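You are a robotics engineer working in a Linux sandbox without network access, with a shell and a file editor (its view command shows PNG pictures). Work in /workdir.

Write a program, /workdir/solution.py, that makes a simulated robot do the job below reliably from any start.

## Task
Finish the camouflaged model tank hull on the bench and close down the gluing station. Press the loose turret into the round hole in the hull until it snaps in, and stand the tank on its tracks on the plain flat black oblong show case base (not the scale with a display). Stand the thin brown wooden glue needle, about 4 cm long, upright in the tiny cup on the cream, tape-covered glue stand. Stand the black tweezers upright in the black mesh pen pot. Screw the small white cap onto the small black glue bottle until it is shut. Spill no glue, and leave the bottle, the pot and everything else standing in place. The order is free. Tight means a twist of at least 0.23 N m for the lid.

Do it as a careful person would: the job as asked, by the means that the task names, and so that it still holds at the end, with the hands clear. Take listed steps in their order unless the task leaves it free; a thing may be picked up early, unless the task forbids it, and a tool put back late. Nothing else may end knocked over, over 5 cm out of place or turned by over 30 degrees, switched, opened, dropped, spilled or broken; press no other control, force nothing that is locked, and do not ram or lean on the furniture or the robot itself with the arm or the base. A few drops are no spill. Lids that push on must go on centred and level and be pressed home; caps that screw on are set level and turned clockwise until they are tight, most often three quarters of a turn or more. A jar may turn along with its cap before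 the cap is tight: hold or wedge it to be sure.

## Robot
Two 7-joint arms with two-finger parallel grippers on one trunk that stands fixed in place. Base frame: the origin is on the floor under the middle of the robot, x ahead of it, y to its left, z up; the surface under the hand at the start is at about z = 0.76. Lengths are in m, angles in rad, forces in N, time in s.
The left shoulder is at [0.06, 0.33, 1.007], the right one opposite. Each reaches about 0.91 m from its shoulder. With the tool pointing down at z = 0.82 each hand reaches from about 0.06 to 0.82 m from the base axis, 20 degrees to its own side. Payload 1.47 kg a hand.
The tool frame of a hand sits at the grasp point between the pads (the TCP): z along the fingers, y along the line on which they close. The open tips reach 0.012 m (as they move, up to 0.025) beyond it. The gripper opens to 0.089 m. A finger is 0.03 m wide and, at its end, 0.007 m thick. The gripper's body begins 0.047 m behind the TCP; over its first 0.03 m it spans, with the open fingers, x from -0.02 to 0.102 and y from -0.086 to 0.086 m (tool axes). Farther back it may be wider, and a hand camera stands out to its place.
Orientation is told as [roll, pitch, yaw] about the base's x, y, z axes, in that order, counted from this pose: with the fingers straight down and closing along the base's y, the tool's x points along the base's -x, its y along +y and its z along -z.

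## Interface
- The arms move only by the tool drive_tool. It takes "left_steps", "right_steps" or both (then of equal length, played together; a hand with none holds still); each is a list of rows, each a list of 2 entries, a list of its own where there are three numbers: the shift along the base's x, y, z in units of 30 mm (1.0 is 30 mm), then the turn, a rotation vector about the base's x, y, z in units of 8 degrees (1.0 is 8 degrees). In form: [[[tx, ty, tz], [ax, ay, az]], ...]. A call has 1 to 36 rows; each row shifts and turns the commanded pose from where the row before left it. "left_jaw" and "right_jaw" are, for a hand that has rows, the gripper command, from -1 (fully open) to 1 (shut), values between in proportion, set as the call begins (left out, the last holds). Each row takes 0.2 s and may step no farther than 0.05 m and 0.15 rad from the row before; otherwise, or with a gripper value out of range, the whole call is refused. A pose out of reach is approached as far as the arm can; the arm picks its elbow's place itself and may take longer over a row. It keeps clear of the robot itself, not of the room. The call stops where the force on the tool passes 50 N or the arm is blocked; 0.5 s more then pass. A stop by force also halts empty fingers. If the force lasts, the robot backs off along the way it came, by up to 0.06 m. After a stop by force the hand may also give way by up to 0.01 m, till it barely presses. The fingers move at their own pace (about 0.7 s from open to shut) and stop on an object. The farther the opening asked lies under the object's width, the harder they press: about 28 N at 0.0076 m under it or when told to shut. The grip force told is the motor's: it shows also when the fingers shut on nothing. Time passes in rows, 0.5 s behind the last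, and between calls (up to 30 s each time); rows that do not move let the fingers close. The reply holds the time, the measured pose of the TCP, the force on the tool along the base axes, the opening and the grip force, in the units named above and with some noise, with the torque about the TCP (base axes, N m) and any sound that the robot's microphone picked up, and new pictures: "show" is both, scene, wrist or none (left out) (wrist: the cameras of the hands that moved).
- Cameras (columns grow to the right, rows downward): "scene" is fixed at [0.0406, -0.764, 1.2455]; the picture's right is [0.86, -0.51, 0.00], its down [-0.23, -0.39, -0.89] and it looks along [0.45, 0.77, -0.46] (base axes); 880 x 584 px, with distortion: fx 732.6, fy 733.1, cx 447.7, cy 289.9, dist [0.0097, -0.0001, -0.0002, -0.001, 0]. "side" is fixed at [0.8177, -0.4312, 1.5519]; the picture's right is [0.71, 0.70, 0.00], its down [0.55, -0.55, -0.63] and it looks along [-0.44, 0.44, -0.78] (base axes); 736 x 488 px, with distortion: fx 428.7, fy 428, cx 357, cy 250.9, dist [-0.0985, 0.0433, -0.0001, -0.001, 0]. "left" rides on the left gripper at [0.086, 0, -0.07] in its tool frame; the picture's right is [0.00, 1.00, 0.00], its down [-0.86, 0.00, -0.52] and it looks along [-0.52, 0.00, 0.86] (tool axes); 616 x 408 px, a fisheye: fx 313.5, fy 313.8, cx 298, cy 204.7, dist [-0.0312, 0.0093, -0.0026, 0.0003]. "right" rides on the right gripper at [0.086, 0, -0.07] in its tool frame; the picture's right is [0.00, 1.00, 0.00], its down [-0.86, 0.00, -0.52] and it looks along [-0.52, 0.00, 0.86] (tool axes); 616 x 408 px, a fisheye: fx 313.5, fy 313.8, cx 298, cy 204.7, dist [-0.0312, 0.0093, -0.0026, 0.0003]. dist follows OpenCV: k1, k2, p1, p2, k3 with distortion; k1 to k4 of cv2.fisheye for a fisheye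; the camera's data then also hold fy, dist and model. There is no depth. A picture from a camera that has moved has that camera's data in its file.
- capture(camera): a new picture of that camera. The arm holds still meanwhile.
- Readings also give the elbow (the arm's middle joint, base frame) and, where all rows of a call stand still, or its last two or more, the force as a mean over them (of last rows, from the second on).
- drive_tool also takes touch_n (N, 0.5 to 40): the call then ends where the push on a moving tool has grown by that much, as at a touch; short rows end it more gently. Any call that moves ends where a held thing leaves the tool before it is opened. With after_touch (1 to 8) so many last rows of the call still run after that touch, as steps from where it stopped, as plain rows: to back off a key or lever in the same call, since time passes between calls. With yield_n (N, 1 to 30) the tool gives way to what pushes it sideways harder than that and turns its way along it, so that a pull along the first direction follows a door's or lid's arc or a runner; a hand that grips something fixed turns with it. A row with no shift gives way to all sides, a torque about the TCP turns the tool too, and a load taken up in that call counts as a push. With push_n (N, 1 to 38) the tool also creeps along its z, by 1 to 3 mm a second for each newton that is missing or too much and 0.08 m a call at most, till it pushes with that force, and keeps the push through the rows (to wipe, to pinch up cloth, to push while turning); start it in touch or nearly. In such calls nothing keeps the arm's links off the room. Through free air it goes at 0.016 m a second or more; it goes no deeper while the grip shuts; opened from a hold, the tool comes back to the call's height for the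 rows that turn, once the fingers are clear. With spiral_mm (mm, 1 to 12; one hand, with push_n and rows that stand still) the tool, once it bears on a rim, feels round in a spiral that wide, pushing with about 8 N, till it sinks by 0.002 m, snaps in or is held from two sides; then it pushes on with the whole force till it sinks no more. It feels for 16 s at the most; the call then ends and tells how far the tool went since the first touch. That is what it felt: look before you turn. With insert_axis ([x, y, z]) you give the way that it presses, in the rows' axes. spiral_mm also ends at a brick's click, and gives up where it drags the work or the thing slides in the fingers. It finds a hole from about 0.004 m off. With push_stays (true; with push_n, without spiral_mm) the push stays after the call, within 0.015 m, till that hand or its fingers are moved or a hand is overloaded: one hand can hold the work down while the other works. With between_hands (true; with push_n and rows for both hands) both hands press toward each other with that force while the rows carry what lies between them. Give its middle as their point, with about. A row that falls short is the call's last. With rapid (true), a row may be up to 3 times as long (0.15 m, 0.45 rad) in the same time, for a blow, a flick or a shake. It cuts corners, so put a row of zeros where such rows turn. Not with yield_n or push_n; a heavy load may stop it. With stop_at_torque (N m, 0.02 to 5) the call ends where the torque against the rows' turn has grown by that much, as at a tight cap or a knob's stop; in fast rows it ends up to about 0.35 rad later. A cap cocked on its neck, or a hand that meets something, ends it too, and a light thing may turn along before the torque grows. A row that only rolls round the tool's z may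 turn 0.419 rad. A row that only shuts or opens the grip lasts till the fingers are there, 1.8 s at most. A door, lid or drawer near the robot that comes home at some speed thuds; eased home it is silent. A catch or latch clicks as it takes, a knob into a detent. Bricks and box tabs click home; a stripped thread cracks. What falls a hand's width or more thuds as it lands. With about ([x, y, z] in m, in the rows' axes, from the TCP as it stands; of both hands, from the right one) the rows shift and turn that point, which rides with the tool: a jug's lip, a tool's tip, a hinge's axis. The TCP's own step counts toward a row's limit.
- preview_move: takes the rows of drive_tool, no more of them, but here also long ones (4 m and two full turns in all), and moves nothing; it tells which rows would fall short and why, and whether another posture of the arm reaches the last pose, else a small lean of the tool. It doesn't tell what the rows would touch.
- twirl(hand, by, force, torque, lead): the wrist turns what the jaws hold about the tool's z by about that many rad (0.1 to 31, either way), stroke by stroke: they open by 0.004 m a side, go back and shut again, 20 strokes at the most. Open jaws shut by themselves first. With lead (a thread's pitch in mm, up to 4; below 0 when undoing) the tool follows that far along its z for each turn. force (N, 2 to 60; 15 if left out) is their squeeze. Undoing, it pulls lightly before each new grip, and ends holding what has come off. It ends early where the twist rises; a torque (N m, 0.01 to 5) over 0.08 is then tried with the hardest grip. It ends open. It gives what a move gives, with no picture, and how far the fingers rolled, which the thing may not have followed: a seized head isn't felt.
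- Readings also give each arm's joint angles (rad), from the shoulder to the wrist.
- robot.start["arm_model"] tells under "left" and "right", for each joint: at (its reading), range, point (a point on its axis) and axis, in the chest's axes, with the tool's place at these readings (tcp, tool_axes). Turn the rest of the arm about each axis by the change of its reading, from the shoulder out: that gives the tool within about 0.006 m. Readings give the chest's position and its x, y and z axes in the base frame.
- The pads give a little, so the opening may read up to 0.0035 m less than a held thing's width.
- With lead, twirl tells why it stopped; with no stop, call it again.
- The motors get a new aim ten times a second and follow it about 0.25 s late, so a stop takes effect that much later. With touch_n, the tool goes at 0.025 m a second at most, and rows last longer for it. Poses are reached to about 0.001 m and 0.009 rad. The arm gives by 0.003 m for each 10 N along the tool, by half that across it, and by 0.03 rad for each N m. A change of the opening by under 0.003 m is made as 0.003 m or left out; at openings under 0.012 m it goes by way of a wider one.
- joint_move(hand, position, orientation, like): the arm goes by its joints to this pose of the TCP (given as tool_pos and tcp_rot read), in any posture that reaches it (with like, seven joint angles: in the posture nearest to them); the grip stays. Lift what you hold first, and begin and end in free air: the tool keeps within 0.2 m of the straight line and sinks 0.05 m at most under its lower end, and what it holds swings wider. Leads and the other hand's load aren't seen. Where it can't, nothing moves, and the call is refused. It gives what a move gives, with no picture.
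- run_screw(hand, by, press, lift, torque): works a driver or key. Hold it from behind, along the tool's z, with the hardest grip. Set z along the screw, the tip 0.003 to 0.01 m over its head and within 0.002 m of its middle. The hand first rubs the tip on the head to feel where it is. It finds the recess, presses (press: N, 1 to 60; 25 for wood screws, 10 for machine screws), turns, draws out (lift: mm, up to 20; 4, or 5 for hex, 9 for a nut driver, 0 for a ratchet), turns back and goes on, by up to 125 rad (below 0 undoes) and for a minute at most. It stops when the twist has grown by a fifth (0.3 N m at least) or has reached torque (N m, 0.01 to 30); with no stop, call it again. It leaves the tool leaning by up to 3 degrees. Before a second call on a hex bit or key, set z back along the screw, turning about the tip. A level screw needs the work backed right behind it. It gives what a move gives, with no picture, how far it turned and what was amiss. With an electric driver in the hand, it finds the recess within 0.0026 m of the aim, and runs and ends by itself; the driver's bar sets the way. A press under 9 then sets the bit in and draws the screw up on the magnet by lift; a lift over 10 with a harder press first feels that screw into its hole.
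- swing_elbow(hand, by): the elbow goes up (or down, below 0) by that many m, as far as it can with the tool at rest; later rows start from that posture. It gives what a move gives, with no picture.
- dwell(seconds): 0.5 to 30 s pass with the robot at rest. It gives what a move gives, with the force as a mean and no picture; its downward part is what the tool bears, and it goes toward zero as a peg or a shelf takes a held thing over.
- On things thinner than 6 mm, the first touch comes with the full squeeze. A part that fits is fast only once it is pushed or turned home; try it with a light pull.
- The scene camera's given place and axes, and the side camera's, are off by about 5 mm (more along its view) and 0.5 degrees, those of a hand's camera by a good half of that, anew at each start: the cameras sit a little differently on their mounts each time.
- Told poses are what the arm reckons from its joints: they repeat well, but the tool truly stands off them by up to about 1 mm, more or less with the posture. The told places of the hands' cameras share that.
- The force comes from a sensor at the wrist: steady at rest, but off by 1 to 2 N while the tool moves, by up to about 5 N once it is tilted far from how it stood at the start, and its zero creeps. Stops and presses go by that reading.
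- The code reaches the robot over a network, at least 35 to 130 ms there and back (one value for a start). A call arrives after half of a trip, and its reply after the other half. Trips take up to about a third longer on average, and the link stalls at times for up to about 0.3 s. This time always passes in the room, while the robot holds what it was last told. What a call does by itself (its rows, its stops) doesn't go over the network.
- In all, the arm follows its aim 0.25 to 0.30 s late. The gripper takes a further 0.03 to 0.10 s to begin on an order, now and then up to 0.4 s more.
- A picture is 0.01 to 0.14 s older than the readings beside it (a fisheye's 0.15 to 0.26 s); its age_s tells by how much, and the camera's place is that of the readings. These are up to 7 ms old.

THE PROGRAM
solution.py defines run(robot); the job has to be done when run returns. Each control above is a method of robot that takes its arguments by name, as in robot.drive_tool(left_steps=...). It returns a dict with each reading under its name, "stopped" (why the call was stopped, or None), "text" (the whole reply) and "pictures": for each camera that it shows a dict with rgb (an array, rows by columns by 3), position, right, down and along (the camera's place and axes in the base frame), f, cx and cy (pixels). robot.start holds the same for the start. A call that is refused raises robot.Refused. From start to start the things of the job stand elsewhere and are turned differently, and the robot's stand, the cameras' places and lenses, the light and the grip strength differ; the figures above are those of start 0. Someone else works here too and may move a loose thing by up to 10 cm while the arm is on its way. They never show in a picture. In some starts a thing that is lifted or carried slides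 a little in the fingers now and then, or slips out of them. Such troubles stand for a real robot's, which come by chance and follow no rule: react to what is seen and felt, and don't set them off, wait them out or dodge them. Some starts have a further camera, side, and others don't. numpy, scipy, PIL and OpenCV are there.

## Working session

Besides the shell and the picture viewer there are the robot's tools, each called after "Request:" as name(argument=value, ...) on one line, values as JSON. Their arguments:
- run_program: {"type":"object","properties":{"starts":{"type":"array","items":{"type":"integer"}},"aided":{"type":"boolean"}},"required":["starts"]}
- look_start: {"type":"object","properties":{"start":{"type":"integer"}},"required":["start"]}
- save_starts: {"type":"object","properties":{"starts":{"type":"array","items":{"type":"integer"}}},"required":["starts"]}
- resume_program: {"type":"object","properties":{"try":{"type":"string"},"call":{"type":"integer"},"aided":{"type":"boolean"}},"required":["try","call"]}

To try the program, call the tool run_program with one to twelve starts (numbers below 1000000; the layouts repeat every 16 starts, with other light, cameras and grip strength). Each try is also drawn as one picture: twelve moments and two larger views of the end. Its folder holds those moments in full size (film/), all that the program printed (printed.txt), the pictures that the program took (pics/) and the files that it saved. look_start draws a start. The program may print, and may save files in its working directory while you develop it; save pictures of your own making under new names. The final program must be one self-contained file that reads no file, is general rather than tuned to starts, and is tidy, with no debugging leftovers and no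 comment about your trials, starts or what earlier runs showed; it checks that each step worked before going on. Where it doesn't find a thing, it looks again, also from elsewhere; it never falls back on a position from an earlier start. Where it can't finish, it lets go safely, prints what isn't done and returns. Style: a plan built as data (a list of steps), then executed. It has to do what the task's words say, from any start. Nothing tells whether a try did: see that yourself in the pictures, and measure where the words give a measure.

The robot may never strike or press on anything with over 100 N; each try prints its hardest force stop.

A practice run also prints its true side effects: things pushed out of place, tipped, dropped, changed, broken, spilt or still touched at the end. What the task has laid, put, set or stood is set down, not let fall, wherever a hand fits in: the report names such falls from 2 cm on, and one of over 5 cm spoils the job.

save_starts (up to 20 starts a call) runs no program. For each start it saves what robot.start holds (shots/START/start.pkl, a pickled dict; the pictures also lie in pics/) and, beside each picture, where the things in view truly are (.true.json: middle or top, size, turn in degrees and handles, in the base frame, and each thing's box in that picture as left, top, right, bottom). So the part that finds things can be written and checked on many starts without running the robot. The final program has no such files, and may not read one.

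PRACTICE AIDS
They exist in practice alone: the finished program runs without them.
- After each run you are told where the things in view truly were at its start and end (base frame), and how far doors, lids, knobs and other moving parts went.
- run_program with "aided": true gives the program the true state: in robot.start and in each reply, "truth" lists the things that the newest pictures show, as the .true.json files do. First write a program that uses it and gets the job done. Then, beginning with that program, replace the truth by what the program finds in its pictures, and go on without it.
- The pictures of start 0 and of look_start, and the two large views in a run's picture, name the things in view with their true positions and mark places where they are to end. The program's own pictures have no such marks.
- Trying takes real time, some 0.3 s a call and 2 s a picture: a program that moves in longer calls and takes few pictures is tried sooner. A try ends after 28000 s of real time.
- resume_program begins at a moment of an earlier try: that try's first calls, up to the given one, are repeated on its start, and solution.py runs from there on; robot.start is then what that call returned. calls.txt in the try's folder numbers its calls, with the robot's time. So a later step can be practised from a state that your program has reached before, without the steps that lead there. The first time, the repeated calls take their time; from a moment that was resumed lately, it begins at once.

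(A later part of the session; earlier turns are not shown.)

Request:
run_program(starts=[62,63,64,65,66,67,68,69,70,71,72,73])

```text
start 62: the program ran to its end; ended at 720 s after 452 calls; force stops 0; side effects: none; picture: runs/068_start62/film.png
truly, at the start (base frame, m): model tank hull middle [0.43, 0.169, 0.771], turned 161.0 degrees; case top [0.256, 0.253, 0.773], turned -64.0 degrees; glue needle middle [0.273, 0.175, 0.762], turned -90.0 degrees; glue cup top [0.331, 0.009, 0.779], turned -90.0 degrees; black tweezers middle [0.201, -0.209, 0.764], turned -85.0 degrees; pen pot top [0.583, -0.211, 0.764], turned 180.0 degrees; lens glue bottle middle [0.413, -0.244, 0.796], turned 124.0 degrees; curing box power switch middle [0.495, -0.315, 0.866], turned to 8.0 degrees (shut 8.0, open -8.0); lid middle [0.48, -0.17, 0.768], turned -90.0 degrees; used foil sheet middle [0.36, -0.162, 0.76], its own corners [[0.309, -0.143, 0.76], [0.323, -0.201, 0.76], [0.41, -0.181, 0.76], [0.397, -0.122, 0.76]], 100% lying open; pen pot middle [0.583, -0.211, 0.809], turned 180.0 degrees; model stowage box middle [0.405, 0.08, 0.761], turned 20.0 degrees; holographic foil sheet middle [0.345, -0.091, 0.76], its own corners [[0.282, -0.065, 0.76], [0.299, -0.142, 0.765], [0.408, -0.118, 0.76], [0.391, -0.04, 0.76]], 100% lying open; foil snippet middle [0.416, 0.058, 0.76], its own corners [[0.408, 0.067, 0.76], [0.406, 0.051, 0.76], [0.424, 0.049, 0.76], [0.426, 0.065, 0.76]], 100% lying open; model road wheel middle [0.384, -0.03, 0.766], turned 83.0 degrees; foil offcut middle [0.458, 0.051, 0.76], its own corners [[0.43, 0.091, 0.76], [0.439, 0.007, 0.76], [0.483, 0.011, 0.76], [0.485, 0.097, 0.76]], 100% lying open
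truly, at the end (base frame, m): model tank hull middle [0.254, 0.253, 0.784], turned 115.0 degrees; case top [0.256, 0.253, 0.773], turned -64.0 degrees; glue needle middle [0.329, 0.009, 0.795], turned 109.0 degrees; glue cup top [0.331, 0.009, 0.779], turned -90.0 degrees; black tweezers middle [0.585, -0.237, 0.832], turned 90.0 degrees; pen pot top [0.583, -0.211, 0.764], turned 180.0 degrees; lens glue bottle middle [0.416, -0.244, 0.796], turned 115.0 degrees; curing box start button middle [0.495, -0.44, 0.867], slid to -0.0 (shut 0.0, open 0.004); curing box power switch middle [0.495, -0.315, 0.866], turned to 8.0 degrees (shut 8.0, open -8.0); nearly empty bag of model parts middle [0.325, 0.404, 0.765]; lid middle [0.416, -0.244, 0.829], turned 33.0 degrees; model turret middle [0.282, 0.266, 0.797], turned 113.0 degrees; curing box cord middle [0.367, -0.574, 0.775]; curing box middle [0.55, -0.38, 0.812], turned -90.0 degrees; dusting brush middle [0.462, 0.395, 0.765], turned -86.0 degrees; curing box drawer middle [0.499, -0.38, 0.782], slid to 0.0 (shut 0.0, open 0.15)
truly, parts that move: curing box power switch turns from 8 (shut) to -8 (open) degrees: 8 at the start, 8 to 8 on the way, 8 at the end; curing box start button slides from 0 (shut) to 4 (open) mm: -0 at the start, -0 to -0 on the way, -0 at the end; zero button slides from 0 (shut) to 4 (open) mm: -0 at the start, -0 to -0 on the way, -0 at the end; count button slides from 0 (shut) to 5 (open) mm: -0 at the start, -0 to -0 on the way, -0 at the end; curing box drawer slides from 0 (shut) to 150 (open) mm: 0 at the start, 0 to 0 on the way, 0 at the end; fume fan switch turns from 8 (shut) to -8 (open) degrees: 8 at the start, 8 to 8 on the way, 8 at the end; black tweezers leaf turns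 from 0 (shut) to 2 (open) degrees: -0 at the start, -0 to 0.1 on the way, -0 at the end; fan rotor turns from 0 (shut) to 360 (open) degrees: 0 at the start, 0 to 0 on the way, 0 at the end
setback, stand the needle in the glue cup: the fingers shut to 0.0000 m, which is not the needle
setback, press the turret home: the tank slipped out of the fingers

start 63: the program ran to its end; ended at 885 s after 563 calls; force stops 0; side effects: none; picture: runs/068_start63/film.png
truly, at the start (base frame, m): model tank hull middle [0.426, 0.087, 0.771], turned -79.0 degrees; case top [0.28, 0.229, 0.772], turned 91.0 degrees; glue needle middle [0.273, 0.125, 0.762], turned -90.0 degrees; glue cup top [0.331, -0.041, 0.779], turned -90.0 degrees; black tweezers middle [0.278, -0.301, 0.764], turned -85.0 degrees; pen pot top [0.552, -0.252, 0.764], turned 14.0 degrees; lens glue bottle middle [0.396, -0.309, 0.796], turned -72.0 degrees; curing box power switch middle [0.495, -0.365, 0.866], turned to 8.0 degrees (shut 8.0, open -8.0); curing box start button middle [0.495, -0.49, 0.867], slid to -0.0 (shut 0.0, open 0.004); pen pot middle [0.552, -0.252, 0.809], turned 14.0 degrees; curing box middle [0.55, -0.43, 0.812], turned -90.0 degrees; foil snippet middle [0.416, 0.008, 0.76], its own corners [[0.408, 0.017, 0.76], [0.406, 0.001, 0.76], [0.424, -0.001, 0.76], [0.426, 0.015, 0.76]], 100% lying open; foil offcut middle [0.458, 0.001, 0.76], its own corners [[0.43, 0.041, 0.76], [0.439, -0.043, 0.76], [0.483, -0.039, 0.76], [0.485, 0.047, 0.76]], 100% lying open; lid middle [0.48, -0.22, 0.768], turned -90.0 degrees; foil snippet middle [0.415, -0.012, 0.76], its own corners [[0.405, -0.008, 0.76], [0.407, -0.02, 0.76], [0.425, -0.016, 0.76], [0.423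, -0.004, 0.76]], 100% lying open; curing box drawer middle [0.499, -0.43, 0.782], slid to 0.0 (shut 0.0, open 0.15)
truly, at the end (base frame, m): model tank hull middle [0.285, 0.229, 0.783], turned -92.0 degrees; case top [0.28, 0.229, 0.772], turned 91.0 degrees; glue needle middle [0.329, -0.042, 0.795], turned -89.0 degrees; glue cup top [0.331, -0.041, 0.779], turned -90.0 degrees; black tweezers middle [0.571, -0.236, 0.832], turned -149.0 degrees; pen pot top [0.552, -0.252, 0.764], turned 14.0 degrees; lens glue bottle middle [0.399, -0.309, 0.796], turned -80.0 degrees; curing box start button middle [0.495, -0.49, 0.867], slid to -0.0 (shut 0.0, open 0.004); curing box power switch middle [0.495, -0.365, 0.866], turned to 8.0 degrees (shut 8.0, open -8.0); lid middle [0.399, -0.309, 0.829], turned 2.0 degrees; nearly empty bag of model parts middle [0.325, 0.354, 0.765]; curing box middle [0.55, -0.43, 0.812], turned -90.0 degrees; model turret middle [0.255, 0.229, 0.796], turned -90.0 degrees; curing box drawer middle [0.499, -0.43, 0.782], slid to 0.0 (shut 0.0, open 0.15); curing box cord middle [0.367, -0.624, 0.775]; dusting brush middle [0.462, 0.345, 0.765], turned -86.0 degrees
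truly, parts that move: curing box power switch turns from 8 (shut) to -8 (open) degrees: 8 at the start, 8 to 8 on the way, 8 at the end; curing box start button slides from 0 (shut) to 4 (open) mm: -0 at the start, -0 to -0 on the way, -0 at the end; curing box drawer slides from 0 (shut) to 150 (open) mm: 0 at the start, 0 to 0 on the way, 0 at the end; zero button slides from 0 (shut) to 4 (open) mm: -0 at the start, -0 to -0 on the way, -0 at the end; count button slides from 0 (shut) to 5 (open) mm: -0 at the start, -0 to -0 on the way, -0 at the end; black tweezers leaf turns from 0 (shut) to 2 (open) degrees: -0 at the start, -0 to -0 on the way, -0 at the end; fume fan switch turns from 8 (shut) to -8 (open) degrees: 8 at the start, 8 to 8 on the way, 8 at the end; fan rotor turns from 0 (shut) to 360 (open) degrees: 0 at the start, 0 to 0 on the way, 0 at the end
setback, set the cap on the bottle: no arm can get there
setback, set the turret into the hull: the turret would not go in
setback, set the turret into the hull: the turret would not go in

start 64: the program ran to its end; ended at 675 s after 395 calls; force stops 0; side effects: none; picture: runs/068_start64/film.png
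truly, at the start (base frame, m): model tank hull middle [0.368, 0.074, 0.771], turned -106.0 degrees; case top [0.316, 0.19, 0.772], turned -86.0 degrees; glue needle middle [0.273, 0.125, 0.762], turned -90.0 degrees; glue cup top [0.331, -0.041, 0.779], turned -90.0 degrees; black tweezers middle [0.264, -0.289, 0.764], turned -65.0 degrees; pen pot top [0.62, -0.237, 0.764], turned 113.0 degrees; lens glue bottle middle [0.664, -0.089, 0.796], turned 116.0 degrees; curing box power switch middle [0.495, -0.365, 0.866], turned to 8.0 degrees (shut 8.0, open -8.0); model stowage box middle [0.405, 0.03, 0.761], turned 20.0 degrees; foil snippet middle [0.416, 0.008, 0.76], its own corners [[0.408, 0.017, 0.76], [0.406, 0.001, 0.76], [0.424, -0.001, 0.76], [0.426, 0.015, 0.76]], 100% lying open; show case middle [0.316, 0.19, 0.766], turned -86.0 degrees; lid middle [0.48, -0.22, 0.768], turned -90.0 degrees; foil snippet middle [0.415, -0.012, 0.76], its own corners [[0.405, -0.008, 0.76], [0.407, -0.02, 0.76], [0.425, -0.016, 0.76], [0.423, -0.004, 0.76]], 100% lying open; used foil sheet middle [0.36, -0.212, 0.76], its own corners [[0.309, -0.193, 0.76], [0.323, -0.251, 0.76], [0.41, -0.231, 0.76], [0.397, -0.172, 0.76]], 100% lying open; model road wheel middle [0.376, -0.027, 0.762], turned -69.0 degrees; foil offcut middle [0.458, 0.001, 0.76], its own corners [[0.43, 0.041, 0.76], [0.439, -0.043, 0.76], [0.483, -0.039, 0.76], [0.485, 0.047, 0.76]], 100% lying open
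truly, at the end (base frame, m): model tank hull middle [0.324, 0.192, 0.783], turned -87.0 degrees; case top [0.316, 0.19, 0.772], turned -86.0 degrees; glue needle middle [0.329, -0.041, 0.795], turned -74.0 degrees; glue cup top [0.331, -0.041, 0.779], turned -90.0 degrees; black tweezers middle [0.641, -0.223, 0.832], turned -150.0 degrees; pen pot top [0.62, -0.237, 0.764], turned 113.0 degrees; lens glue bottle middle [0.666, -0.089, 0.796], turned 106.0 degrees; curing box start button middle [0.495, -0.49, 0.867], slid to -0.0 (shut 0.0, open 0.004); curing box power switch middle [0.495, -0.365, 0.866], turned to 8.0 degrees (shut 8.0, open -8.0); nearly empty bag of model parts middle [0.325, 0.354, 0.765]; curing box middle [0.55, -0.43, 0.812], turned -90.0 degrees; curing box drawer middle [0.499, -0.43, 0.782], slid to 0.0 (shut 0.0, open 0.15); curing box cord middle [0.367, -0.624, 0.775]; dusting brush middle [0.462, 0.345, 0.765], turned -86.0 degrees; model turret middle [0.294, 0.191, 0.796], turned -88.0 degrees; inspection card middle [0.49, 0.52, 0.76], turned -97.0 degrees
truly, parts that move: curing box power switch turns from 8 (shut) to -8 (open) degrees: 8 at the start, 8 to 8 on the way, 8 at the end; curing box start button slides from 0 (shut) to 4 (open) mm: -0 at the start, -0 to -0 on the way, -0 at the end; zero button slides from 0 (shut) to 4 (open) mm: -0 at the start, -0 to -0 on the way, -0 at the end; count button slides from 0 (shut) to 5 (open) mm: -0 at the start, -0 to -0 on the way, -0 at the end; black tweezers leaf turns from 0 (shut) to 2 (open) degrees: -0 at the start, -0 to -0 on the way, -0 at the end; curing box drawer slides from 0 (shut) to 150 (open) mm: 0 at the start, 0 to 0 on the way, 0 at the end; fume fan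 switch turns from 8 (shut) to -8 (open) degrees: 8 at the start, 8 to 8 on the way, 8 at the end; fan rotor turns from 0 (shut) to 360 (open) degrees: 0 at the start, 0 to 0 on the way, 0 at the end
setback, stand the tweezers in the pen pot: the tweezers slipped out of the fingers
setback, stand the tweezers in the pen pot: no filled pot is to be seen

start 65: the program ran to its end; ended at 532 s after 325 calls; force stops 0; side effects: none; picture: runs/068_start65/film.png
truly, at the start (base frame, m): model tank hull middle [0.353, 0.042, 0.771], turned -99.0 degrees; case top [0.33, 0.17, 0.772], turned -90.0 degrees; glue needle middle [0.273, 0.075, 0.762], turned -90.0 degrees; glue cup top [0.331, -0.091, 0.779], turned -90.0 degrees; black tweezers middle [0.227, -0.172, 0.764], turned 82.0 degrees; pen pot top [0.638, -0.321, 0.764], turned 98.0 degrees; lens glue bottle middle [0.622, -0.211, 0.796], turned 130.0 degrees; curing box power switch middle [0.495, -0.415, 0.866], turned to 8.0 degrees (shut 8.0, open -8.0); lid middle [0.48, -0.27, 0.768], turned -90.0 degrees; model road wheel middle [0.384, -0.13, 0.766], turned 83.0 degrees; holographic foil sheet middle [0.345, -0.191, 0.76], its own corners [[0.282, -0.165, 0.76], [0.299, -0.242, 0.765], [0.408, -0.218, 0.76], [0.391, -0.14, 0.76]], 100% lying open; used foil sheet middle [0.36, -0.262, 0.76], its own corners [[0.309, -0.243, 0.76], [0.323, -0.301, 0.76], [0.41, -0.281, 0.76], [0.397, -0.222, 0.76]], 100% lying open; model hatch middle [0.37, -0.129, 0.765], turned 3.0 degrees; model hatch middle [0.375, -0.121, 0.765], turned -7.0 degrees; small parts tin middle [0.38, -0.116, 0.769], turned -90.0 degrees; model road wheel middle [0.396, -0.108, 0.766], turned 87.0 degrees
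truly, at the end (base frame, m): model tank hull middle [0.335, 0.171, 0.783], turned -93.0 degrees; case top [0.33, 0.17, 0.772], turned -90.0 degrees; glue cup top [0.331, -0.091, 0.779], turned -90.0 degrees; black tweezers middle [0.661, -0.331, 0.832], turned 145.0 degrees; pen pot top [0.638, -0.321, 0.764], turned 98.0 degrees; lens glue bottle middle [0.624, -0.211, 0.796], turned 122.0 degrees; curing box power switch middle [0.495, -0.415, 0.866], turned to 8.0 degrees (shut 8.0, open -8.0); curing box start button middle [0.495, -0.54, 0.867], slid to -0.0 (shut 0.0, open 0.004); nearly empty bag of model parts middle [0.325, 0.304, 0.765]; curing box middle [0.55, -0.48, 0.812], turned -90.0 degrees; curing box drawer middle [0.499, -0.48, 0.782], slid to 0.0 (shut 0.0, open 0.15); model road wheel middle [0.23, -0.266, 0.762], turned 22.0 degrees; used foil sheet middle [0.36, -0.262, 0.76], its own corners [[0.309, -0.243, 0.76], [0.323, -0.301, 0.76], [0.41, -0.281, 0.76], [0.397, -0.222, 0.76]], 100% lying open; model road wheel middle [0.216, -0.268, 0.762], turned 50.0 degrees; inspection card middle [0.49, 0.47, 0.76], turned -97.0 degrees; clear backing film middle [0.288, -0.246, 0.76], its own corners [[0.271, -0.224, 0.76], [0.284, -0.273, 0.76], [0.305, -0.267, 0.76], [0.292, -0.219, 0.76]], 100% lying open
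truly, parts that move: curing box power switch turns from 8 (shut) to -8 (open) degrees: 8 at the start, 8 to 8 on the way, 8 at the end; curing box start button slides from 0 (shut) to 4 (open) mm: -0 at the start, -0 to -0 on the way, -0 at the end; zero button slides from 0 (shut) to 4 (open) mm: -0 at the start, -0 to -0 on the way, -0 at the end; count button slides from 0 (shut) to 5 (open) mm: -0 at the start, -0 to -0 on the way, -0 at the end; curing box drawer slides from 0 (shut) to 150 (open) mm: 0 at the start, 0 to 0 on the way, 0 at the end; black tweezers leaf turns from 0 (shut) to 2 (open) degrees: -0 at the start, -0 to 1.9 on the way, -0 at the end; fume fan switch turns from 8 (shut) to -8 (open) degrees: 8 at the start, 8 to 8 on the way, 8 at the end

start 66: the program ran to its end; ended at 509 s after 315 calls; force stops 0; side effects: none; picture: runs/068_start66/film.png
truly, at the start (base frame, m): model tank hull middle [0.396, 0.051, 0.771], turned -95.0 degrees; case top [0.304, 0.191, 0.772], turned 77.0 degrees; glue needle middle [0.323, 0.125, 0.762], turned -90.0 degrees; glue cup top [0.381, -0.041, 0.779], turned -90.0 degrees; black tweezers middle [0.342, -0.275, 0.764], turned -18.0 degrees; pen pot top [0.607, -0.259, 0.764], turned 80.0 degrees; lens glue bottle middle [0.489, 0.08, 0.796], turned 86.0 degrees; show case middle [0.304, 0.191, 0.766], turned 77.0 degrees; curing box power switch middle [0.545, -0.365, 0.866], turned to 8.0 degrees (shut 8.0, open -8.0); holographic foil sheet middle [0.395, -0.141, 0.76], its own corners [[0.332, -0.115, 0.76], [0.349, -0.192, 0.765], [0.458, -0.168, 0.76], [0.441, -0.09, 0.76]], 100% lying open; used foil sheet middle [0.41, -0.212, 0.76], its own corners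 [[0.359, -0.193, 0.76], [0.373, -0.251, 0.76], [0.46, -0.231, 0.76], [0.447, -0.172, 0.76]], 100% lying open; nearly empty bag of model parts middle [0.375, 0.354, 0.765]; model road wheel middle [0.434, -0.08, 0.766], turned 83.0 degrees; dusting brush middle [0.512, 0.345, 0.765], turned -86.0 degrees; model stowage box middle [0.415, -0.069, 0.766], turned -61.0 degrees; small parts tin middle [0.43, -0.066, 0.769], turned -90.0 degrees
truly, at the end (base frame, m): model tank hull middle [0.309, 0.19, 0.783], turned -106.0 degrees; case top [0.304, 0.191, 0.772], turned 77.0 degrees; glue needle middle [0.379, -0.041, 0.795], turned -95.0 degrees; glue cup top [0.381, -0.041, 0.779], turned -90.0 degrees; black tweezers middle [0.624, -0.28, 0.833], turned 111.0 degrees; pen pot top [0.607, -0.26, 0.764], turned 80.0 degrees; lens glue bottle middle [0.492, 0.081, 0.796], turned 79.0 degrees; curing box start button middle [0.545, -0.49, 0.867], slid to -0.0 (shut 0.0, open 0.004); curing box power switch middle [0.545, -0.365, 0.866], turned to 8.0 degrees (shut 8.0, open -8.0); nearly empty bag of model parts middle [0.375, 0.354, 0.765]; curing box cord middle [0.417, -0.624, 0.775]; model turret middle [0.28, 0.198, 0.796], turned -105.0 degrees; curing box middle [0.6, -0.43, 0.812], turned -90.0 degrees; curing box drawer middle [0.549, -0.43, 0.782], slid to 0.0 (shut 0.0, open 0.15); model road wheel middle [0.266, -0.218, 0.762], turned 50.0 degrees; model road wheel middle [0.28, -0.216, 0.762], turned 22.0 degrees
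truly, parts that move: curing box power switch turns from 8 (shut) to -8 (open) degrees: 8 at the start, 8 to 8 on the way, 8 at the end; curing box start button slides from 0 (shut) to 4 (open) mm: -0 at the start, -0 to -0 on the way, -0 at the end; zero button slides from 0 (shut) to 4 (open) mm: -0 at the start, -0 to -0 on the way, -0 at the end; count button slides from 0 (shut) to 5 (open) mm: -0 at the start, -0 to -0 on the way, -0 at the end; bench scale tare button slides from 0 (shut) to 2 (open) mm: -0 at the start, -0 to -0 on the way, -0 at the end; black tweezers leaf turns from 0 (shut) to 2 (open) degrees: -0 at the start, -0 to 1.9 on the way, -0 at the end; curing box drawer slides from 0 (shut) to 150 (open) mm: 0 at the start, 0 to 0 on the way, 0 at the end; fume fan switch turns from 8 (shut) to -8 (open) degrees: 8 at the start, 8 to 8 on the way, 8 at the end

start 67: the program ran to its end; ended at 562 s after 354 calls; force stops 0; side effects: none; picture: runs/068_start67/film.png
truly, at the start (base frame, m): model tank hull middle [0.365, 0.127, 0.771], turned 93.0 degrees; case top [0.33, 0.22, 0.772], turned -90.0 degrees; glue needle middle [0.273, 0.125, 0.762], turned -90.0 degrees; glue cup top [0.331, -0.041, 0.779], turned -90.0 degrees; black tweezers middle [0.227, -0.122, 0.764], turned 82.0 degrees; pen pot top [0.651, -0.196, 0.764], turned -66.0 degrees; lens glue bottle middle [0.438, -0.199, 0.796], turned -17.0 degrees; curing box power switch middle [0.495, -0.365, 0.866], turned to 8.0 degrees (shut 8.0, open -8.0); lid middle [0.48, -0.22, 0.768], turned -90.0 degrees; model road wheel middle [0.384, -0.08, 0.766], turned 83.0 degrees; used foil sheet middle [0.36, -0.212, 0.76], its own corners [[0.309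, -0.193, 0.76], [0.323, -0.251, 0.76], [0.41, -0.231, 0.76], [0.397, -0.172, 0.76]], 100% lying open; holographic foil sheet middle [0.345, -0.141, 0.76], its own corners [[0.282, -0.115, 0.76], [0.299, -0.192, 0.765], [0.408, -0.168, 0.76], [0.391, -0.09, 0.76]], 100% lying open; small parts tin middle [0.38, -0.066, 0.769], turned -90.0 degrees; model road wheel middle [0.396, -0.058, 0.766], turned 87.0 degrees; model stowage box middle [0.365, -0.069, 0.766], turned -61.0 degrees; model hatch middle [0.388, -0.052, 0.765], turned -83.0 degrees
truly, at the end (base frame, m): model tank hull middle [0.324, 0.222, 0.783], turned 86.0 degrees; case top [0.33, 0.22, 0.772], turned -90.0 degrees; glue needle middle [0.329, -0.042, 0.795], turned -72.0 degrees; glue cup top [0.331, -0.041, 0.779], turned -90.0 degrees; black tweezers middle [0.651, -0.223, 0.833], turned 90.0 degrees; pen pot top [0.651, -0.196, 0.764], turned -65.0 degrees; lens glue bottle middle [0.44, -0.197, 0.796], turned -24.0 degrees; curing box start button middle [0.495, -0.49, 0.867], slid to -0.0 (shut 0.0, open 0.004); curing box power switch middle [0.495, -0.365, 0.866], turned to 8.0 degrees (shut 8.0, open -8.0); nearly empty bag of model parts middle [0.325, 0.354, 0.765]; curing box middle [0.55, -0.43, 0.812], turned -90.0 degrees; model turret middle [0.355, 0.221, 0.796], turned 88.0 degrees; curing box drawer middle [0.499, -0.43, 0.782], slid to 0.0 (shut 0.0, open 0.15); curing box cord middle [0.367, -0.624, 0.775]; lid middle [0.44, -0.197, 0.829], turned 4.0 degrees; dusting brush middle [0.462, 0.345, 0.765], turned -86.0 degrees
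truly, parts that move: curing box power switch turns from 8 (shut) to -8 (open) degrees: 8 at the start, 8 to 8 on the way, 8 at the end; curing box start button slides from 0 (shut) to 4 (open) mm: -0 at the start, -0 to -0 on the way, -0 at the end; zero button slides from 0 (shut) to 4 (open) mm: -0 at the start, -0 to -0 on the way, -0 at the end; count button slides from 0 (shut) to 5 (open) mm: -0 at the start, -0 to -0 on the way, -0 at the end; curing box drawer slides from 0 (shut) to 150 (open) mm: 0 at the start, 0 to 0 on the way, 0 at the end; fume fan switch turns from 8 (shut) to -8 (open) degrees: 8 at the start, 8 to 8 on the way, 8 at the end; fan rotor turns from 0 (shut) to 360 (open) degrees: 0 at the start, 0 to 0 on the way, 0 at the end; black tweezers leaf turns from 0 (shut) to 2 (open) degrees: -0 at the start, -0 to 0.4 on the way, -0 at the end

start 68: the program ran to its end; ended at 528 s after 310 calls; force stops 0; side effects: none; picture: runs/068_start68/film.png
truly, at the start (base frame, m): model tank hull middle [0.409, 0.103, 0.771], turned 19.0 degrees; case top [0.38, 0.22, 0.772], turned -90.0 degrees; glue needle middle [0.323, 0.125, 0.762], turned -90.0 degrees; glue cup top [0.381, -0.041, 0.779], turned -90.0 degrees; black tweezers middle [0.317, -0.26, 0.764], turned 174.0 degrees; pen pot top [0.637, -0.195, 0.764], turned -162.0 degrees; lens glue bottle middle [0.544, -0.172, 0.796], turned -138.0 degrees; curing box power switch middle [0.545, -0.365, 0.866], turned to 8.0 degrees (shut 8.0, open -8.0); lid middle [0.53, -0.22, 0.768], turned -90.0 degrees; used foil sheet middle [0.41, -0.212, 0.76], its own corners [[0.359, -0.193, 0.76], [0.373, -0.251, 0.76], [0.46, -0.231, 0.76], [0.447, -0.172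, 0.76]], 100% lying open; holographic foil sheet middle [0.395, -0.141, 0.76], its own corners [[0.332, -0.115, 0.76], [0.349, -0.192, 0.765], [0.458, -0.168, 0.76], [0.441, -0.09, 0.76]], 100% lying open; pen pot middle [0.637, -0.195, 0.809], turned -162.0 degrees; model road wheel middle [0.434, -0.08, 0.766], turned 83.0 degrees; clear backing film middle [0.338, -0.196, 0.76], its own corners [[0.321, -0.174, 0.76], [0.334, -0.223, 0.76], [0.355, -0.217, 0.76], [0.342, -0.169, 0.76]], 100% lying open; small parts tin middle [0.43, -0.066, 0.769], turned -90.0 degrees; model road wheel middle [0.446, -0.058, 0.766], turned 87.0 degrees
truly, at the end (base frame, m): model tank hull middle [0.376, 0.222, 0.783], turned 88.0 degrees; case top [0.38, 0.22, 0.772], turned -90.0 degrees; glue needle middle [0.379, -0.042, 0.795], turned -77.0 degrees; glue cup top [0.381, -0.041, 0.779], turned -90.0 degrees; black tweezers middle [0.652, -0.215, 0.832], turned 119.0 degrees; pen pot top [0.637, -0.195, 0.764], turned -162.0 degrees; lens glue bottle middle [0.548, -0.171, 0.796], turned -147.0 degrees; curing box start button middle [0.545, -0.49, 0.867], slid to -0.0 (shut 0.0, open 0.004); curing box power switch middle [0.545, -0.365, 0.866], turned to 8.0 degrees (shut 8.0, open -8.0); nearly empty bag of model parts middle [0.375, 0.354, 0.765]; model turret middle [0.406, 0.221, 0.796], turned 88.0 degrees; curing box cord middle [0.417, -0.624, 0.775]; curing box middle [0.6, -0.43, 0.812], turned -90.0 degrees; curing box drawer middle [0.549, -0.43, 0.782], slid to 0.0 (shut 0.0, open 0.15); model road wheel middle [0.266, -0.218, 0.762], turned 50.0 degrees; model road wheel middle [0.28, -0.216, 0.762], turned 22.0 degrees
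truly, parts that move: curing box power switch turns from 8 (shut) to -8 (open) degrees: 8 at the start, 8 to 8 on the way, 8 at the end; curing box start button slides from 0 (shut) to 4 (open) mm: -0 at the start, -0 to -0 on the way, -0 at the end; zero button slides from 0 (shut) to 4 (open) mm: -0 at the start, -0 to -0 on the way, -0 at the end; count button slides from 0 (shut) to 5 (open) mm: -0 at the start, -0 to -0 on the way, -0 at the end; black tweezers leaf turns from 0 (shut) to 2 (open) degrees: -0 at the start, -0 to 0.7 on the way, -0 at the end; curing box drawer slides from 0 (shut) to 150 (open) mm: 0 at the start, 0 to 0 on the way, 0 at the end; fume fan switch turns from 8 (shut) to -8 (open) degrees: 8 at the start, 8 to 8 on the way, 8 at the end; fan rotor turns from 0 (shut) to 360 (open) degrees: 0 at the start, 0 to 0 on the way, 0 at the end

start 69: the program ran to its end; ended at 538 s after 343 calls; force stops 0; side effects: none; picture: runs/068_start69/film.png
truly, at the start (base frame, m): model tank hull middle [0.396, 0.101, 0.771], turned -95.0 degrees; case top [0.312, 0.234, 0.772], turned -99.0 degrees; glue needle middle [0.323, 0.175, 0.762], turned -90.0 degrees; glue cup top [0.381, 0.009, 0.779], turned -90.0 degrees; black tweezers middle [0.314, -0.24, 0.764], turned -115.0 degrees; pen pot top [0.637, -0.186, 0.764], turned 156.0 degrees; lens glue bottle middle [0.479, -0.094, 0.796], turned 20.0 degrees; foil snippet middle [0.466, 0.058, 0.76], its own corners [[0.458, 0.067, 0.76], [0.456, 0.051, 0.76], [0.474, 0.049, 0.76], [0.476, 0.065, 0.76]], 100% lying open; show case middle [0.312, 0.234, 0.766], turned -99.0 degrees; foil snippet middle [0.465, 0.038, 0.76], its own corners [[0.455, 0.042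, 0.76], [0.457, 0.03, 0.76], [0.475, 0.034, 0.76], [0.473, 0.046, 0.76]], 100% lying open; foil offcut middle [0.508, 0.051, 0.76], its own corners [[0.48, 0.091, 0.76], [0.489, 0.007, 0.76], [0.533, 0.011, 0.76], [0.535, 0.097, 0.76]], 100% lying open; holographic foil sheet middle [0.395, -0.091, 0.76], its own corners [[0.332, -0.065, 0.76], [0.349, -0.142, 0.765], [0.458, -0.118, 0.76], [0.441, -0.04, 0.76]], 100% lying open; model road wheel middle [0.426, 0.022, 0.762], turned -69.0 degrees; clear backing film middle [0.338, -0.146, 0.76], its own corners [[0.321, -0.124, 0.76], [0.334, -0.173, 0.76], [0.355, -0.167, 0.76], [0.342, -0.119, 0.76]], 100% lying open; taped glue stand middle [0.377, 0.011, 0.779], turned -97.0 degrees; rolled tape scrap middle [0.412, 0.016, 0.762], turned 7.0 degrees
truly, at the end (base frame, m): model tank hull middle [0.315, 0.234, 0.783], turned -100.0 degrees; case top [0.312, 0.234, 0.772], turned -99.0 degrees; glue needle middle [0.379, 0.008, 0.795], turned -5.0 degrees; glue cup top [0.381, 0.009, 0.779], turned -90.0 degrees; black tweezers middle [0.65, -0.163, 0.833], turned -120.0 degrees; pen pot top [0.637, -0.185, 0.764], turned 156.0 degrees; lens glue bottle middle [0.481, -0.094, 0.796], turned 13.0 degrees; curing box start button middle [0.545, -0.44, 0.867], slid to -0.0 (shut 0.0, open 0.004); nearly empty bag of model parts middle [0.375, 0.404, 0.765]; curing box power switch middle [0.545, -0.315, 0.866], turned to 8.0 degrees (shut 8.0, open -8.0); model turret middle [0.285, 0.239, 0.796], turned -100.0 degrees; curing box cord middle [0.417, -0.574, 0.775]; show case middle [0.312, 0.234, 0.766], turned -99.0 degrees; dusting brush middle [0.512, 0.395, 0.765], turned -86.0 degrees; curing box middle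 [0.6, -0.38, 0.812], turned -90.0 degrees; curing box drawer middle [0.549, -0.38, 0.782], slid to 0.0 (shut 0.0, open 0.15)
truly, parts that move: curing box start button slides from 0 (shut) to 4 (open) mm: -0 at the start, -0 to -0 on the way, -0 at the end; curing box power switch turns from 8 (shut) to -8 (open) degrees: 8 at the start, 8 to 8 on the way, 8 at the end; zero button slides from 0 (shut) to 4 (open) mm: -0 at the start, -0 to -0 on the way, -0 at the end; count button slides from 0 (shut) to 5 (open) mm: -0 at the start, -0 to -0 on the way, -0 at the end; black tweezers leaf turns from 0 (shut) to 2 (open) degrees: -0 at the start, -0 to -0 on the way, -0 at the end; curing box drawer slides from 0 (shut) to 150 (open) mm: 0 at the start, 0 to 0 on the way, 0 at the end; fume fan switch turns from 8 (shut) to -8 (open) degrees: 8 at the start, 8 to 8 on the way, 8 at the end; fan rotor turns from 0 (shut) to 360 (open) degrees: 0 at the start, 0 to 0 on the way, 0 at the end

start 70: the program ran to its end; ended at 1455 s after 1113 calls; force stops 0; side effects: hull tipped; picture: runs/068_start70/film.png
truly, at the start (base frame, m): model tank hull middle [0.51, 0.209, 0.771], turned 6.0 degrees; case top [0.38, 0.256, 0.772], turned -93.0 degrees; glue needle middle [0.323, 0.175, 0.762], turned -90.0 degrees; glue cup top [0.381, 0.009, 0.779], turned -90.0 degrees; black tweezers middle [0.277, -0.072, 0.764], turned 82.0 degrees; pen pot top [0.687, -0.173, 0.764], turned 41.0 degrees; lens glue bottle middle [0.41, -0.243, 0.796], turned -116.0 degrees; show case middle [0.38, 0.256, 0.766], turned -93.0 degrees; model stowage box middle [0.455, 0.08, 0.761], turned 20.0 degrees; holographic foil sheet middle [0.395, -0.091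, 0.76], its own corners [[0.332, -0.065, 0.76], [0.349, -0.142, 0.765], [0.458, -0.118, 0.76], [0.441, -0.04, 0.76]], 100% lying open; clear backing film middle [0.338, -0.146, 0.76], its own corners [[0.321, -0.124, 0.76], [0.334, -0.173, 0.76], [0.355, -0.167, 0.76], [0.342, -0.119, 0.76]], 100% lying open; used foil sheet middle [0.41, -0.162, 0.76], its own corners [[0.359, -0.143, 0.76], [0.373, -0.201, 0.76], [0.46, -0.181, 0.76], [0.447, -0.122, 0.76]], 100% lying open; curing box power switch middle [0.545, -0.315, 0.866], turned to 8.0 degrees (shut 8.0, open -8.0); model road wheel middle [0.434, -0.03, 0.766], turned 83.0 degrees; model stowage box middle [0.415, -0.019, 0.766], turned -61.0 degrees; black tweezers leaf middle [0.272, -0.08, 0.764], turned to -0.0 degrees (shut 0.0, open 2.0)
truly, at the end (base frame, m): model tank hull middle [0.53, 0.178, 0.783], turned 155.0 degrees; case top [0.379, 0.257, 0.772], turned -92.0 degrees; glue needle middle [0.379, 0.008, 0.795], turned -76.0 degrees; glue cup top [0.381, 0.009, 0.779], turned -90.0 degrees; black tweezers middle [0.689, -0.199, 0.833], turned 83.0 degrees; pen pot top [0.687, -0.173, 0.764], turned 41.0 degrees; lens glue bottle middle [0.411, -0.245, 0.796], turned -122.0 degrees; curing box start button middle [0.545, -0.44, 0.867], slid to -0.0 (shut 0.0, open 0.004); nearly empty bag of model parts middle [0.375, 0.404, 0.765]; lid middle [0.411, -0.245, 0.829], turned 4.0 degrees; curing box power switch middle [0.545, -0.315, 0.866], turned to 8.0 degrees (shut 8.0, open -8.0); curing box cord middle [0.417, -0.574, 0.775]; show case middle [0.379, 0.257, 0.766], turned -92.0 degrees; dusting brush middle [0.512, 0.395, 0.765], turned -86.0 degrees; curing box middle [0.6, -0.38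, 0.812], turned -90.0 degrees; curing box drawer middle [0.549, -0.38, 0.782], slid to 0.0 (shut 0.0, open 0.15)
truly, parts that move: curing box power switch turns from 8 (shut) to -8 (open) degrees: 8 at the start, 8 to 8 on the way, 8 at the end; black tweezers leaf turns from 0 (shut) to 2 (open) degrees: -0 at the start, -0 to 1.9 on the way, -0 at the end; curing box start button slides from 0 (shut) to 4 (open) mm: -0 at the start, -0 to -0 on the way, -0 at the end; zero button slides from 0 (shut) to 4 (open) mm: -0 at the start, -0 to -0 on the way, -0 at the end; count button slides from 0 (shut) to 5 (open) mm: -0 at the start, -0 to -0 on the way, -0 at the end; curing box drawer slides from 0 (shut) to 150 (open) mm: 0 at the start, 0 to 0 on the way, 0 at the end; fume fan switch turns from 8 (shut) to -8 (open) degrees: 8 at the start, 8 to 8 on the way, 8 at the end; fan rotor turns from 0 (shut) to 360 (open) degrees: 0 at the start, 0 to 0 on the way, 0 at the end
setback, stand the needle in the glue cup: the left arm was at the end of its reach
setback, stand the tank on the show case base: the tank slipped out of the fingers
setback, stand the tank on the show case base: no tank on its base is to be seen
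setback, stand the tank on the show case base: nowhere to be seen: tank
setback, set the turret into the hull: nowhere to be seen: hull
setback, set the turret into the hull: nowhere to be seen: hull
not done: set the turret into the hull
not done: press the turret home
not done: stand the tank on the show case base

start 71: the program ran to its end; ended at 498 s after 296 calls; force stops 0; side effects: none; picture: runs/068_start71/film.png
truly, at the start (base frame, m): model tank hull middle [0.371, 0.128, 0.771], turned 101.0 degrees; case top [0.282, 0.242, 0.772], turned 84.0 degrees; glue needle middle [0.273, 0.125, 0.762], turned -90.0 degrees; glue cup top [0.331, -0.041, 0.779], turned -90.0 degrees; black tweezers middle [0.227, -0.122, 0.764], turned 82.0 degrees; pen pot top [0.626, -0.185, 0.764], turned -172.0 degrees; lens glue bottle middle [0.454, -0.16, 0.796], turned 66.0 degrees; curing box power switch middle [0.495, -0.365, 0.866], turned to 8.0 degrees (shut 8.0, open -8.0); lid middle [0.48, -0.22, 0.768], turned -90.0 degrees; used foil sheet middle [0.36, -0.212, 0.76], its own corners [[0.309, -0.193, 0.76], [0.323, -0.251, 0.76], [0.41, -0.231, 0.76], [0.397, -0.172, 0.76]], 100% lying open; holographic foil sheet middle [0.345, -0.141, 0.76], its own corners [[0.282, -0.115, 0.76], [0.299, -0.192, 0.765], [0.408, -0.168, 0.76], [0.391, -0.09, 0.76]], 100% lying open; clear backing film middle [0.288, -0.196, 0.76], its own corners [[0.271, -0.174, 0.76], [0.284, -0.223, 0.76], [0.305, -0.217, 0.76], [0.292, -0.169, 0.76]], 100% lying open; model road wheel middle [0.384, -0.08, 0.766], turned 83.0 degrees; model stowage box middle [0.405, 0.03, 0.761], turned 20.0 degrees; model hatch middle [0.37, -0.079, 0.765], turned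 3.0 degrees; small parts tin middle [0.38, -0.066, 0.769], turned -90.0 degrees
truly, at the end (base frame, m): model tank hull middle [0.277, 0.244, 0.783], turned 81.0 degrees; case top [0.282, 0.242, 0.772], turned 84.0 degrees; glue needle middle [0.329, -0.041, 0.795], turned -90.0 degrees; glue cup top [0.331, -0.041, 0.779], turned -90.0 degrees; black tweezers middle [0.627, -0.211, 0.833], turned 89.0 degrees; pen pot top [0.626, -0.185, 0.764], turned -172.0 degrees; lens glue bottle middle [0.455, -0.158, 0.796], turned 60.0 degrees; curing box start button middle [0.495, -0.49, 0.867], slid to -0.0 (shut 0.0, open 0.004); curing box power switch middle [0.495, -0.365, 0.866], turned to 8.0 degrees (shut 8.0, open -8.0); nearly empty bag of model parts middle [0.325, 0.354, 0.765]; model turret middle [0.307, 0.24, 0.796], turned 82.0 degrees; curing box middle [0.55, -0.43, 0.812], turned -90.0 degrees; curing box drawer middle [0.499, -0.43, 0.782], slid to 0.0 (shut 0.0, open 0.15); curing box cord middle [0.367, -0.624, 0.775]; dusting brush middle [0.462, 0.345, 0.765], turned -86.0 degrees; show case middle [0.282, 0.242, 0.766], turned 84.0 degrees
truly, parts that move: curing box power switch turns from 8 (shut) to -8 (open) degrees: 8 at the start, 8 to 8 on the way, 8 at the end; curing box start button slides from 0 (shut) to 4 (open) mm: -0 at the start, -0 to -0 on the way, -0 at the end; zero button slides from 0 (shut) to 4 (open) mm: -0 at the start, -0 to -0 on the way, -0 at the end; count button slides from 0 (shut) to 5 (open) mm: -0 at the start, -0 to -0 on the way, -0 at the end; curing box drawer slides from 0 (shut) to 150 (open) mm: 0 at the start, 0 to 0 on the way, 0 at the end; fan rotor turns from 0 (shut) to 360 (open) degrees: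 0 at the start, 0 to 0 on the way, 0 at the end; black tweezers leaf turns from 0 (shut) to 2 (open) degrees: -0 at the start, -0 to 0.4 on the way, -0 at the end

start 72: the program ran to its end; ended at 514 s after 313 calls; force stops 0; side effects: none; picture: runs/068_start72/film.png
truly, at the start (base frame, m): model tank hull middle [0.437, 0.104, 0.771], turned -124.0 degrees; case top [0.38, 0.22, 0.772], turned -90.0 degrees; glue needle middle [0.323, 0.125, 0.762], turned -90.0 degrees; glue cup top [0.381, -0.041, 0.779], turned -90.0 degrees; black tweezers middle [0.297, -0.295, 0.764], turned -30.0 degrees; pen pot top [0.682, -0.25, 0.764], turned -135.0 degrees; lens glue bottle middle [0.539, -0.264, 0.796], turned -6.0 degrees; curing box power switch middle [0.545, -0.365, 0.866], turned to 8.0 degrees (shut 8.0, open -8.0); used foil sheet middle [0.41, -0.212, 0.76], its own corners [[0.359, -0.193, 0.76], [0.373, -0.251, 0.76], [0.46, -0.231, 0.76], [0.447, -0.172, 0.76]], 100% lying open; clear backing film middle [0.338, -0.196, 0.76], its own corners [[0.321, -0.174, 0.76], [0.334, -0.223, 0.76], [0.355, -0.217, 0.76], [0.342, -0.169, 0.76]], 100% lying open; show case middle [0.38, 0.22, 0.766], turned -90.0 degrees; black tweezers leaf middle [0.292, -0.287, 0.764], turned to -0.0 degrees (shut 0.0, open 2.0); holographic foil sheet middle [0.395, -0.141, 0.76], its own corners [[0.332, -0.115, 0.76], [0.349, -0.192, 0.765], [0.458, -0.168, 0.76], [0.441, -0.09, 0.76]], 100% lying open; model road wheel middle [0.28, -0.216, 0.762], turned 22.0 degrees; lid middle [0.53, -0.22, 0.768], turned -90.0 degrees; model stowage box middle [0.455, 0.03, 0.761], turned 20.0 degrees
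truly, at the end (base frame, m): model tank hull middle [0.385, 0.22, 0.783], turned -92.0 degrees; case top [0.38, 0.22, 0.772], turned -90.0 degrees; glue needle middle [0.379, -0.041, 0.795], turned -77.0 degrees; glue cup top [0.381, -0.041, 0.779], turned -90.0 degrees; black tweezers middle [0.662, -0.234, 0.832], turned -31.0 degrees; pen pot top [0.682, -0.25, 0.764], turned -135.0 degrees; lens glue bottle middle [0.543, -0.259, 0.796], turned -15.0 degrees; curing box start button middle [0.545, -0.49, 0.867], slid to -0.0 (shut 0.0, open 0.004); curing box power switch middle [0.545, -0.365, 0.866], turned to 8.0 degrees (shut 8.0, open -8.0); nearly empty bag of model parts middle [0.375, 0.354, 0.765]; model turret middle [0.355, 0.221, 0.796], turned -92.0 degrees; curing box cord middle [0.417, -0.624, 0.775]; curing box middle [0.6, -0.43, 0.812], turned -90.0 degrees; lid middle [0.543, -0.259, 0.829], turned 117.0 degrees; curing box drawer middle [0.549, -0.43, 0.782], slid to 0.0 (shut 0.0, open 0.15); model road wheel middle [0.266, -0.218, 0.762], turned 50.0 degrees
truly, parts that move: curing box power switch turns from 8 (shut) to -8 (open) degrees: 8 at the start, 8 to 8 on the way, 8 at the end; black tweezers leaf turns from 0 (shut) to 2 (open) degrees: -0 at the start, -0 to -0 on the way, -0 at the end; curing box start button slides from 0 (shut) to 4 (open) mm: -0 at the start, -0 to -0 on the way, -0 at the end; zero button slides from 0 (shut) to 4 (open) mm: -0 at the start, -0 to -0 on the way, -0 at the end; count button slides from 0 (shut) to 5 (open) mm: -0 at the start, -0 to -0 on the way, -0 at the end; curing box drawer slides from 0 (shut) to 150 (open) mm: 0 at the start, 0 to 0 on the way, 0 at the end; fume fan switch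 turns from 8 (shut) to -8 (open) degrees: 8 at the start, 8 to 8 on the way, 8 at the end; fan rotor turns from 0 (shut) to 360 (open) degrees: 0 at the start, 0 to 0 on the way, 0 at the end

start 73: the program ran to its end; ended at 509 s after 302 calls; force stops 0; side effects: none; picture: runs/068_start73/film.png
truly, at the start (base frame, m): model tank hull middle [0.413, 0.074, 0.771], turned -10.0 degrees; case top [0.38, 0.22, 0.772], turned -90.0 degrees; glue needle middle [0.323, 0.125, 0.762], turned -90.0 degrees; glue cup top [0.381, -0.041, 0.779], turned -90.0 degrees; black tweezers middle [0.321, -0.26, 0.764], turned -177.0 degrees; pen pot top [0.696, -0.252, 0.764], turned -102.0 degrees; lens glue bottle middle [0.555, -0.163, 0.796], turned 74.0 degrees; curing box power switch middle [0.545, -0.365, 0.866], turned to 8.0 degrees (shut 8.0, open -8.0); lid middle [0.53, -0.22, 0.768], turned -90.0 degrees; used foil sheet middle [0.41, -0.212, 0.76], its own corners [[0.359, -0.193, 0.76], [0.373, -0.251, 0.76], [0.46, -0.231, 0.76], [0.447, -0.172, 0.76]], 100% lying open; curing box middle [0.6, -0.43, 0.812], turned -90.0 degrees; pen pot middle [0.696, -0.252, 0.809], turned -102.0 degrees; curing box start button middle [0.545, -0.49, 0.867], slid to -0.0 (shut 0.0, open 0.004); show case middle [0.38, 0.22, 0.766], turned -90.0 degrees; curing box drawer middle [0.549, -0.43, 0.782], slid to 0.0 (shut 0.0, open 0.15); holographic foil sheet middle [0.395, -0.141, 0.76], its own corners [[0.332, -0.115, 0.76], [0.349, -0.192, 0.765], [0.458, -0.168, 0.76], [0.441, -0.09, 0.76]], 100% lying open
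truly, at the end (base frame, m): model tank hull middle [0.386, 0.22, 0.783], turned -92.0 degrees; case top [0.38, 0.22, 0.772], turned -90.0 degrees; glue needle middle [0.379, -0.041, 0.795], turned -75.0 degrees; glue cup top [0.381, -0.041, 0.779], turned -90.0 degrees; black tweezers middle [0.724, -0.25, 0.833], turned -179.0 degrees; pen pot top [0.697, -0.252, 0.764], turned -102.0 degrees; lens glue bottle middle [0.557, -0.161, 0.796], turned 64.0 degrees; curing box start button middle [0.545, -0.49, 0.867], slid to -0.0 (shut 0.0, open 0.004); curing box power switch middle [0.545, -0.365, 0.866], turned to 8.0 degrees (shut 8.0, open -8.0); nearly empty bag of model parts middle [0.375, 0.354, 0.765]; model turret middle [0.355, 0.22, 0.796], turned -92.0 degrees; curing box cord middle [0.417, -0.624, 0.775]; curing box middle [0.6, -0.43, 0.812], turned -90.0 degrees; curing box drawer middle [0.549, -0.43, 0.782], slid to 0.0 (shut 0.0, open 0.15); model road wheel middle [0.266, -0.218, 0.762], turned 50.0 degrees; model road wheel middle [0.28, -0.216, 0.762], turned 22.0 degrees
truly, parts that move: curing box power switch turns from 8 (shut) to -8 (open) degrees: 8 at the start, 8 to 8 on the way, 8 at the end; curing box start button slides from 0 (shut) to 4 (open) mm: -0 at the start, -0 to -0 on the way, -0 at the end; curing box drawer slides from 0 (shut) to 150 (open) mm: 0 at the start, 0 to 0 on the way, 0 at the end; zero button slides from 0 (shut) to 4 (open) mm: -0 at the start, -0 to -0 on the way, -0 at the end; count button slides from 0 (shut) to 5 (open) mm: -0 at the start, -0 to -0 on the way, -0 at the end; black tweezers leaf turns from 0 (shut) to 2 (open) degrees: -0 at the start, -0 to -0 on the way, -0 at the end; fume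 fan switch turns from 8 (shut) to -8 (open) degrees: 8 at the start, 8 to 8 on the way, 8 at the end; fan rotor turns from 0 (shut) to 360 (open) degrees: 0 at the start, 0 to 0 on the way, 0 at the end
```

```bash
cd /workdir; ls; wc -l src/*.py solution.py; cat tools/tr.sh; cp -r src dev/src_068; cp solution.py dev/solution_068.py
```

```text
__pycache__
dev
pics
runs
shots
solution.py
src
start0
tools
view
   121 src/a_head.py
   174 src/b_arm.py
   345 src/c_hand.py
   401 src/d2_eyes.py
    61 src/d_things.py
   177 src/e_bench.py
   524 src/f_job.py
  1932 solution.py
  3735 total
#!/bin/bash
# tr.sh run from to : trace without parking and survey lines
sed -n "/$2/,/$3/p" /workdir/runs/${1/s/_start}/trace.txt | grep -v "reach () " | sed 's/  */ /g; s/aim z [0-9.]* //; s/ gap / g/; s/\[ /[/g; s/ \]/]/g' | awk -v M=${4:-5} '/touch/{n++; if(n>M){last=$0; next}} !/touch/{if(n>M)print last" ("n" touches)"; n=0} {print}' | cut -c1-170
```

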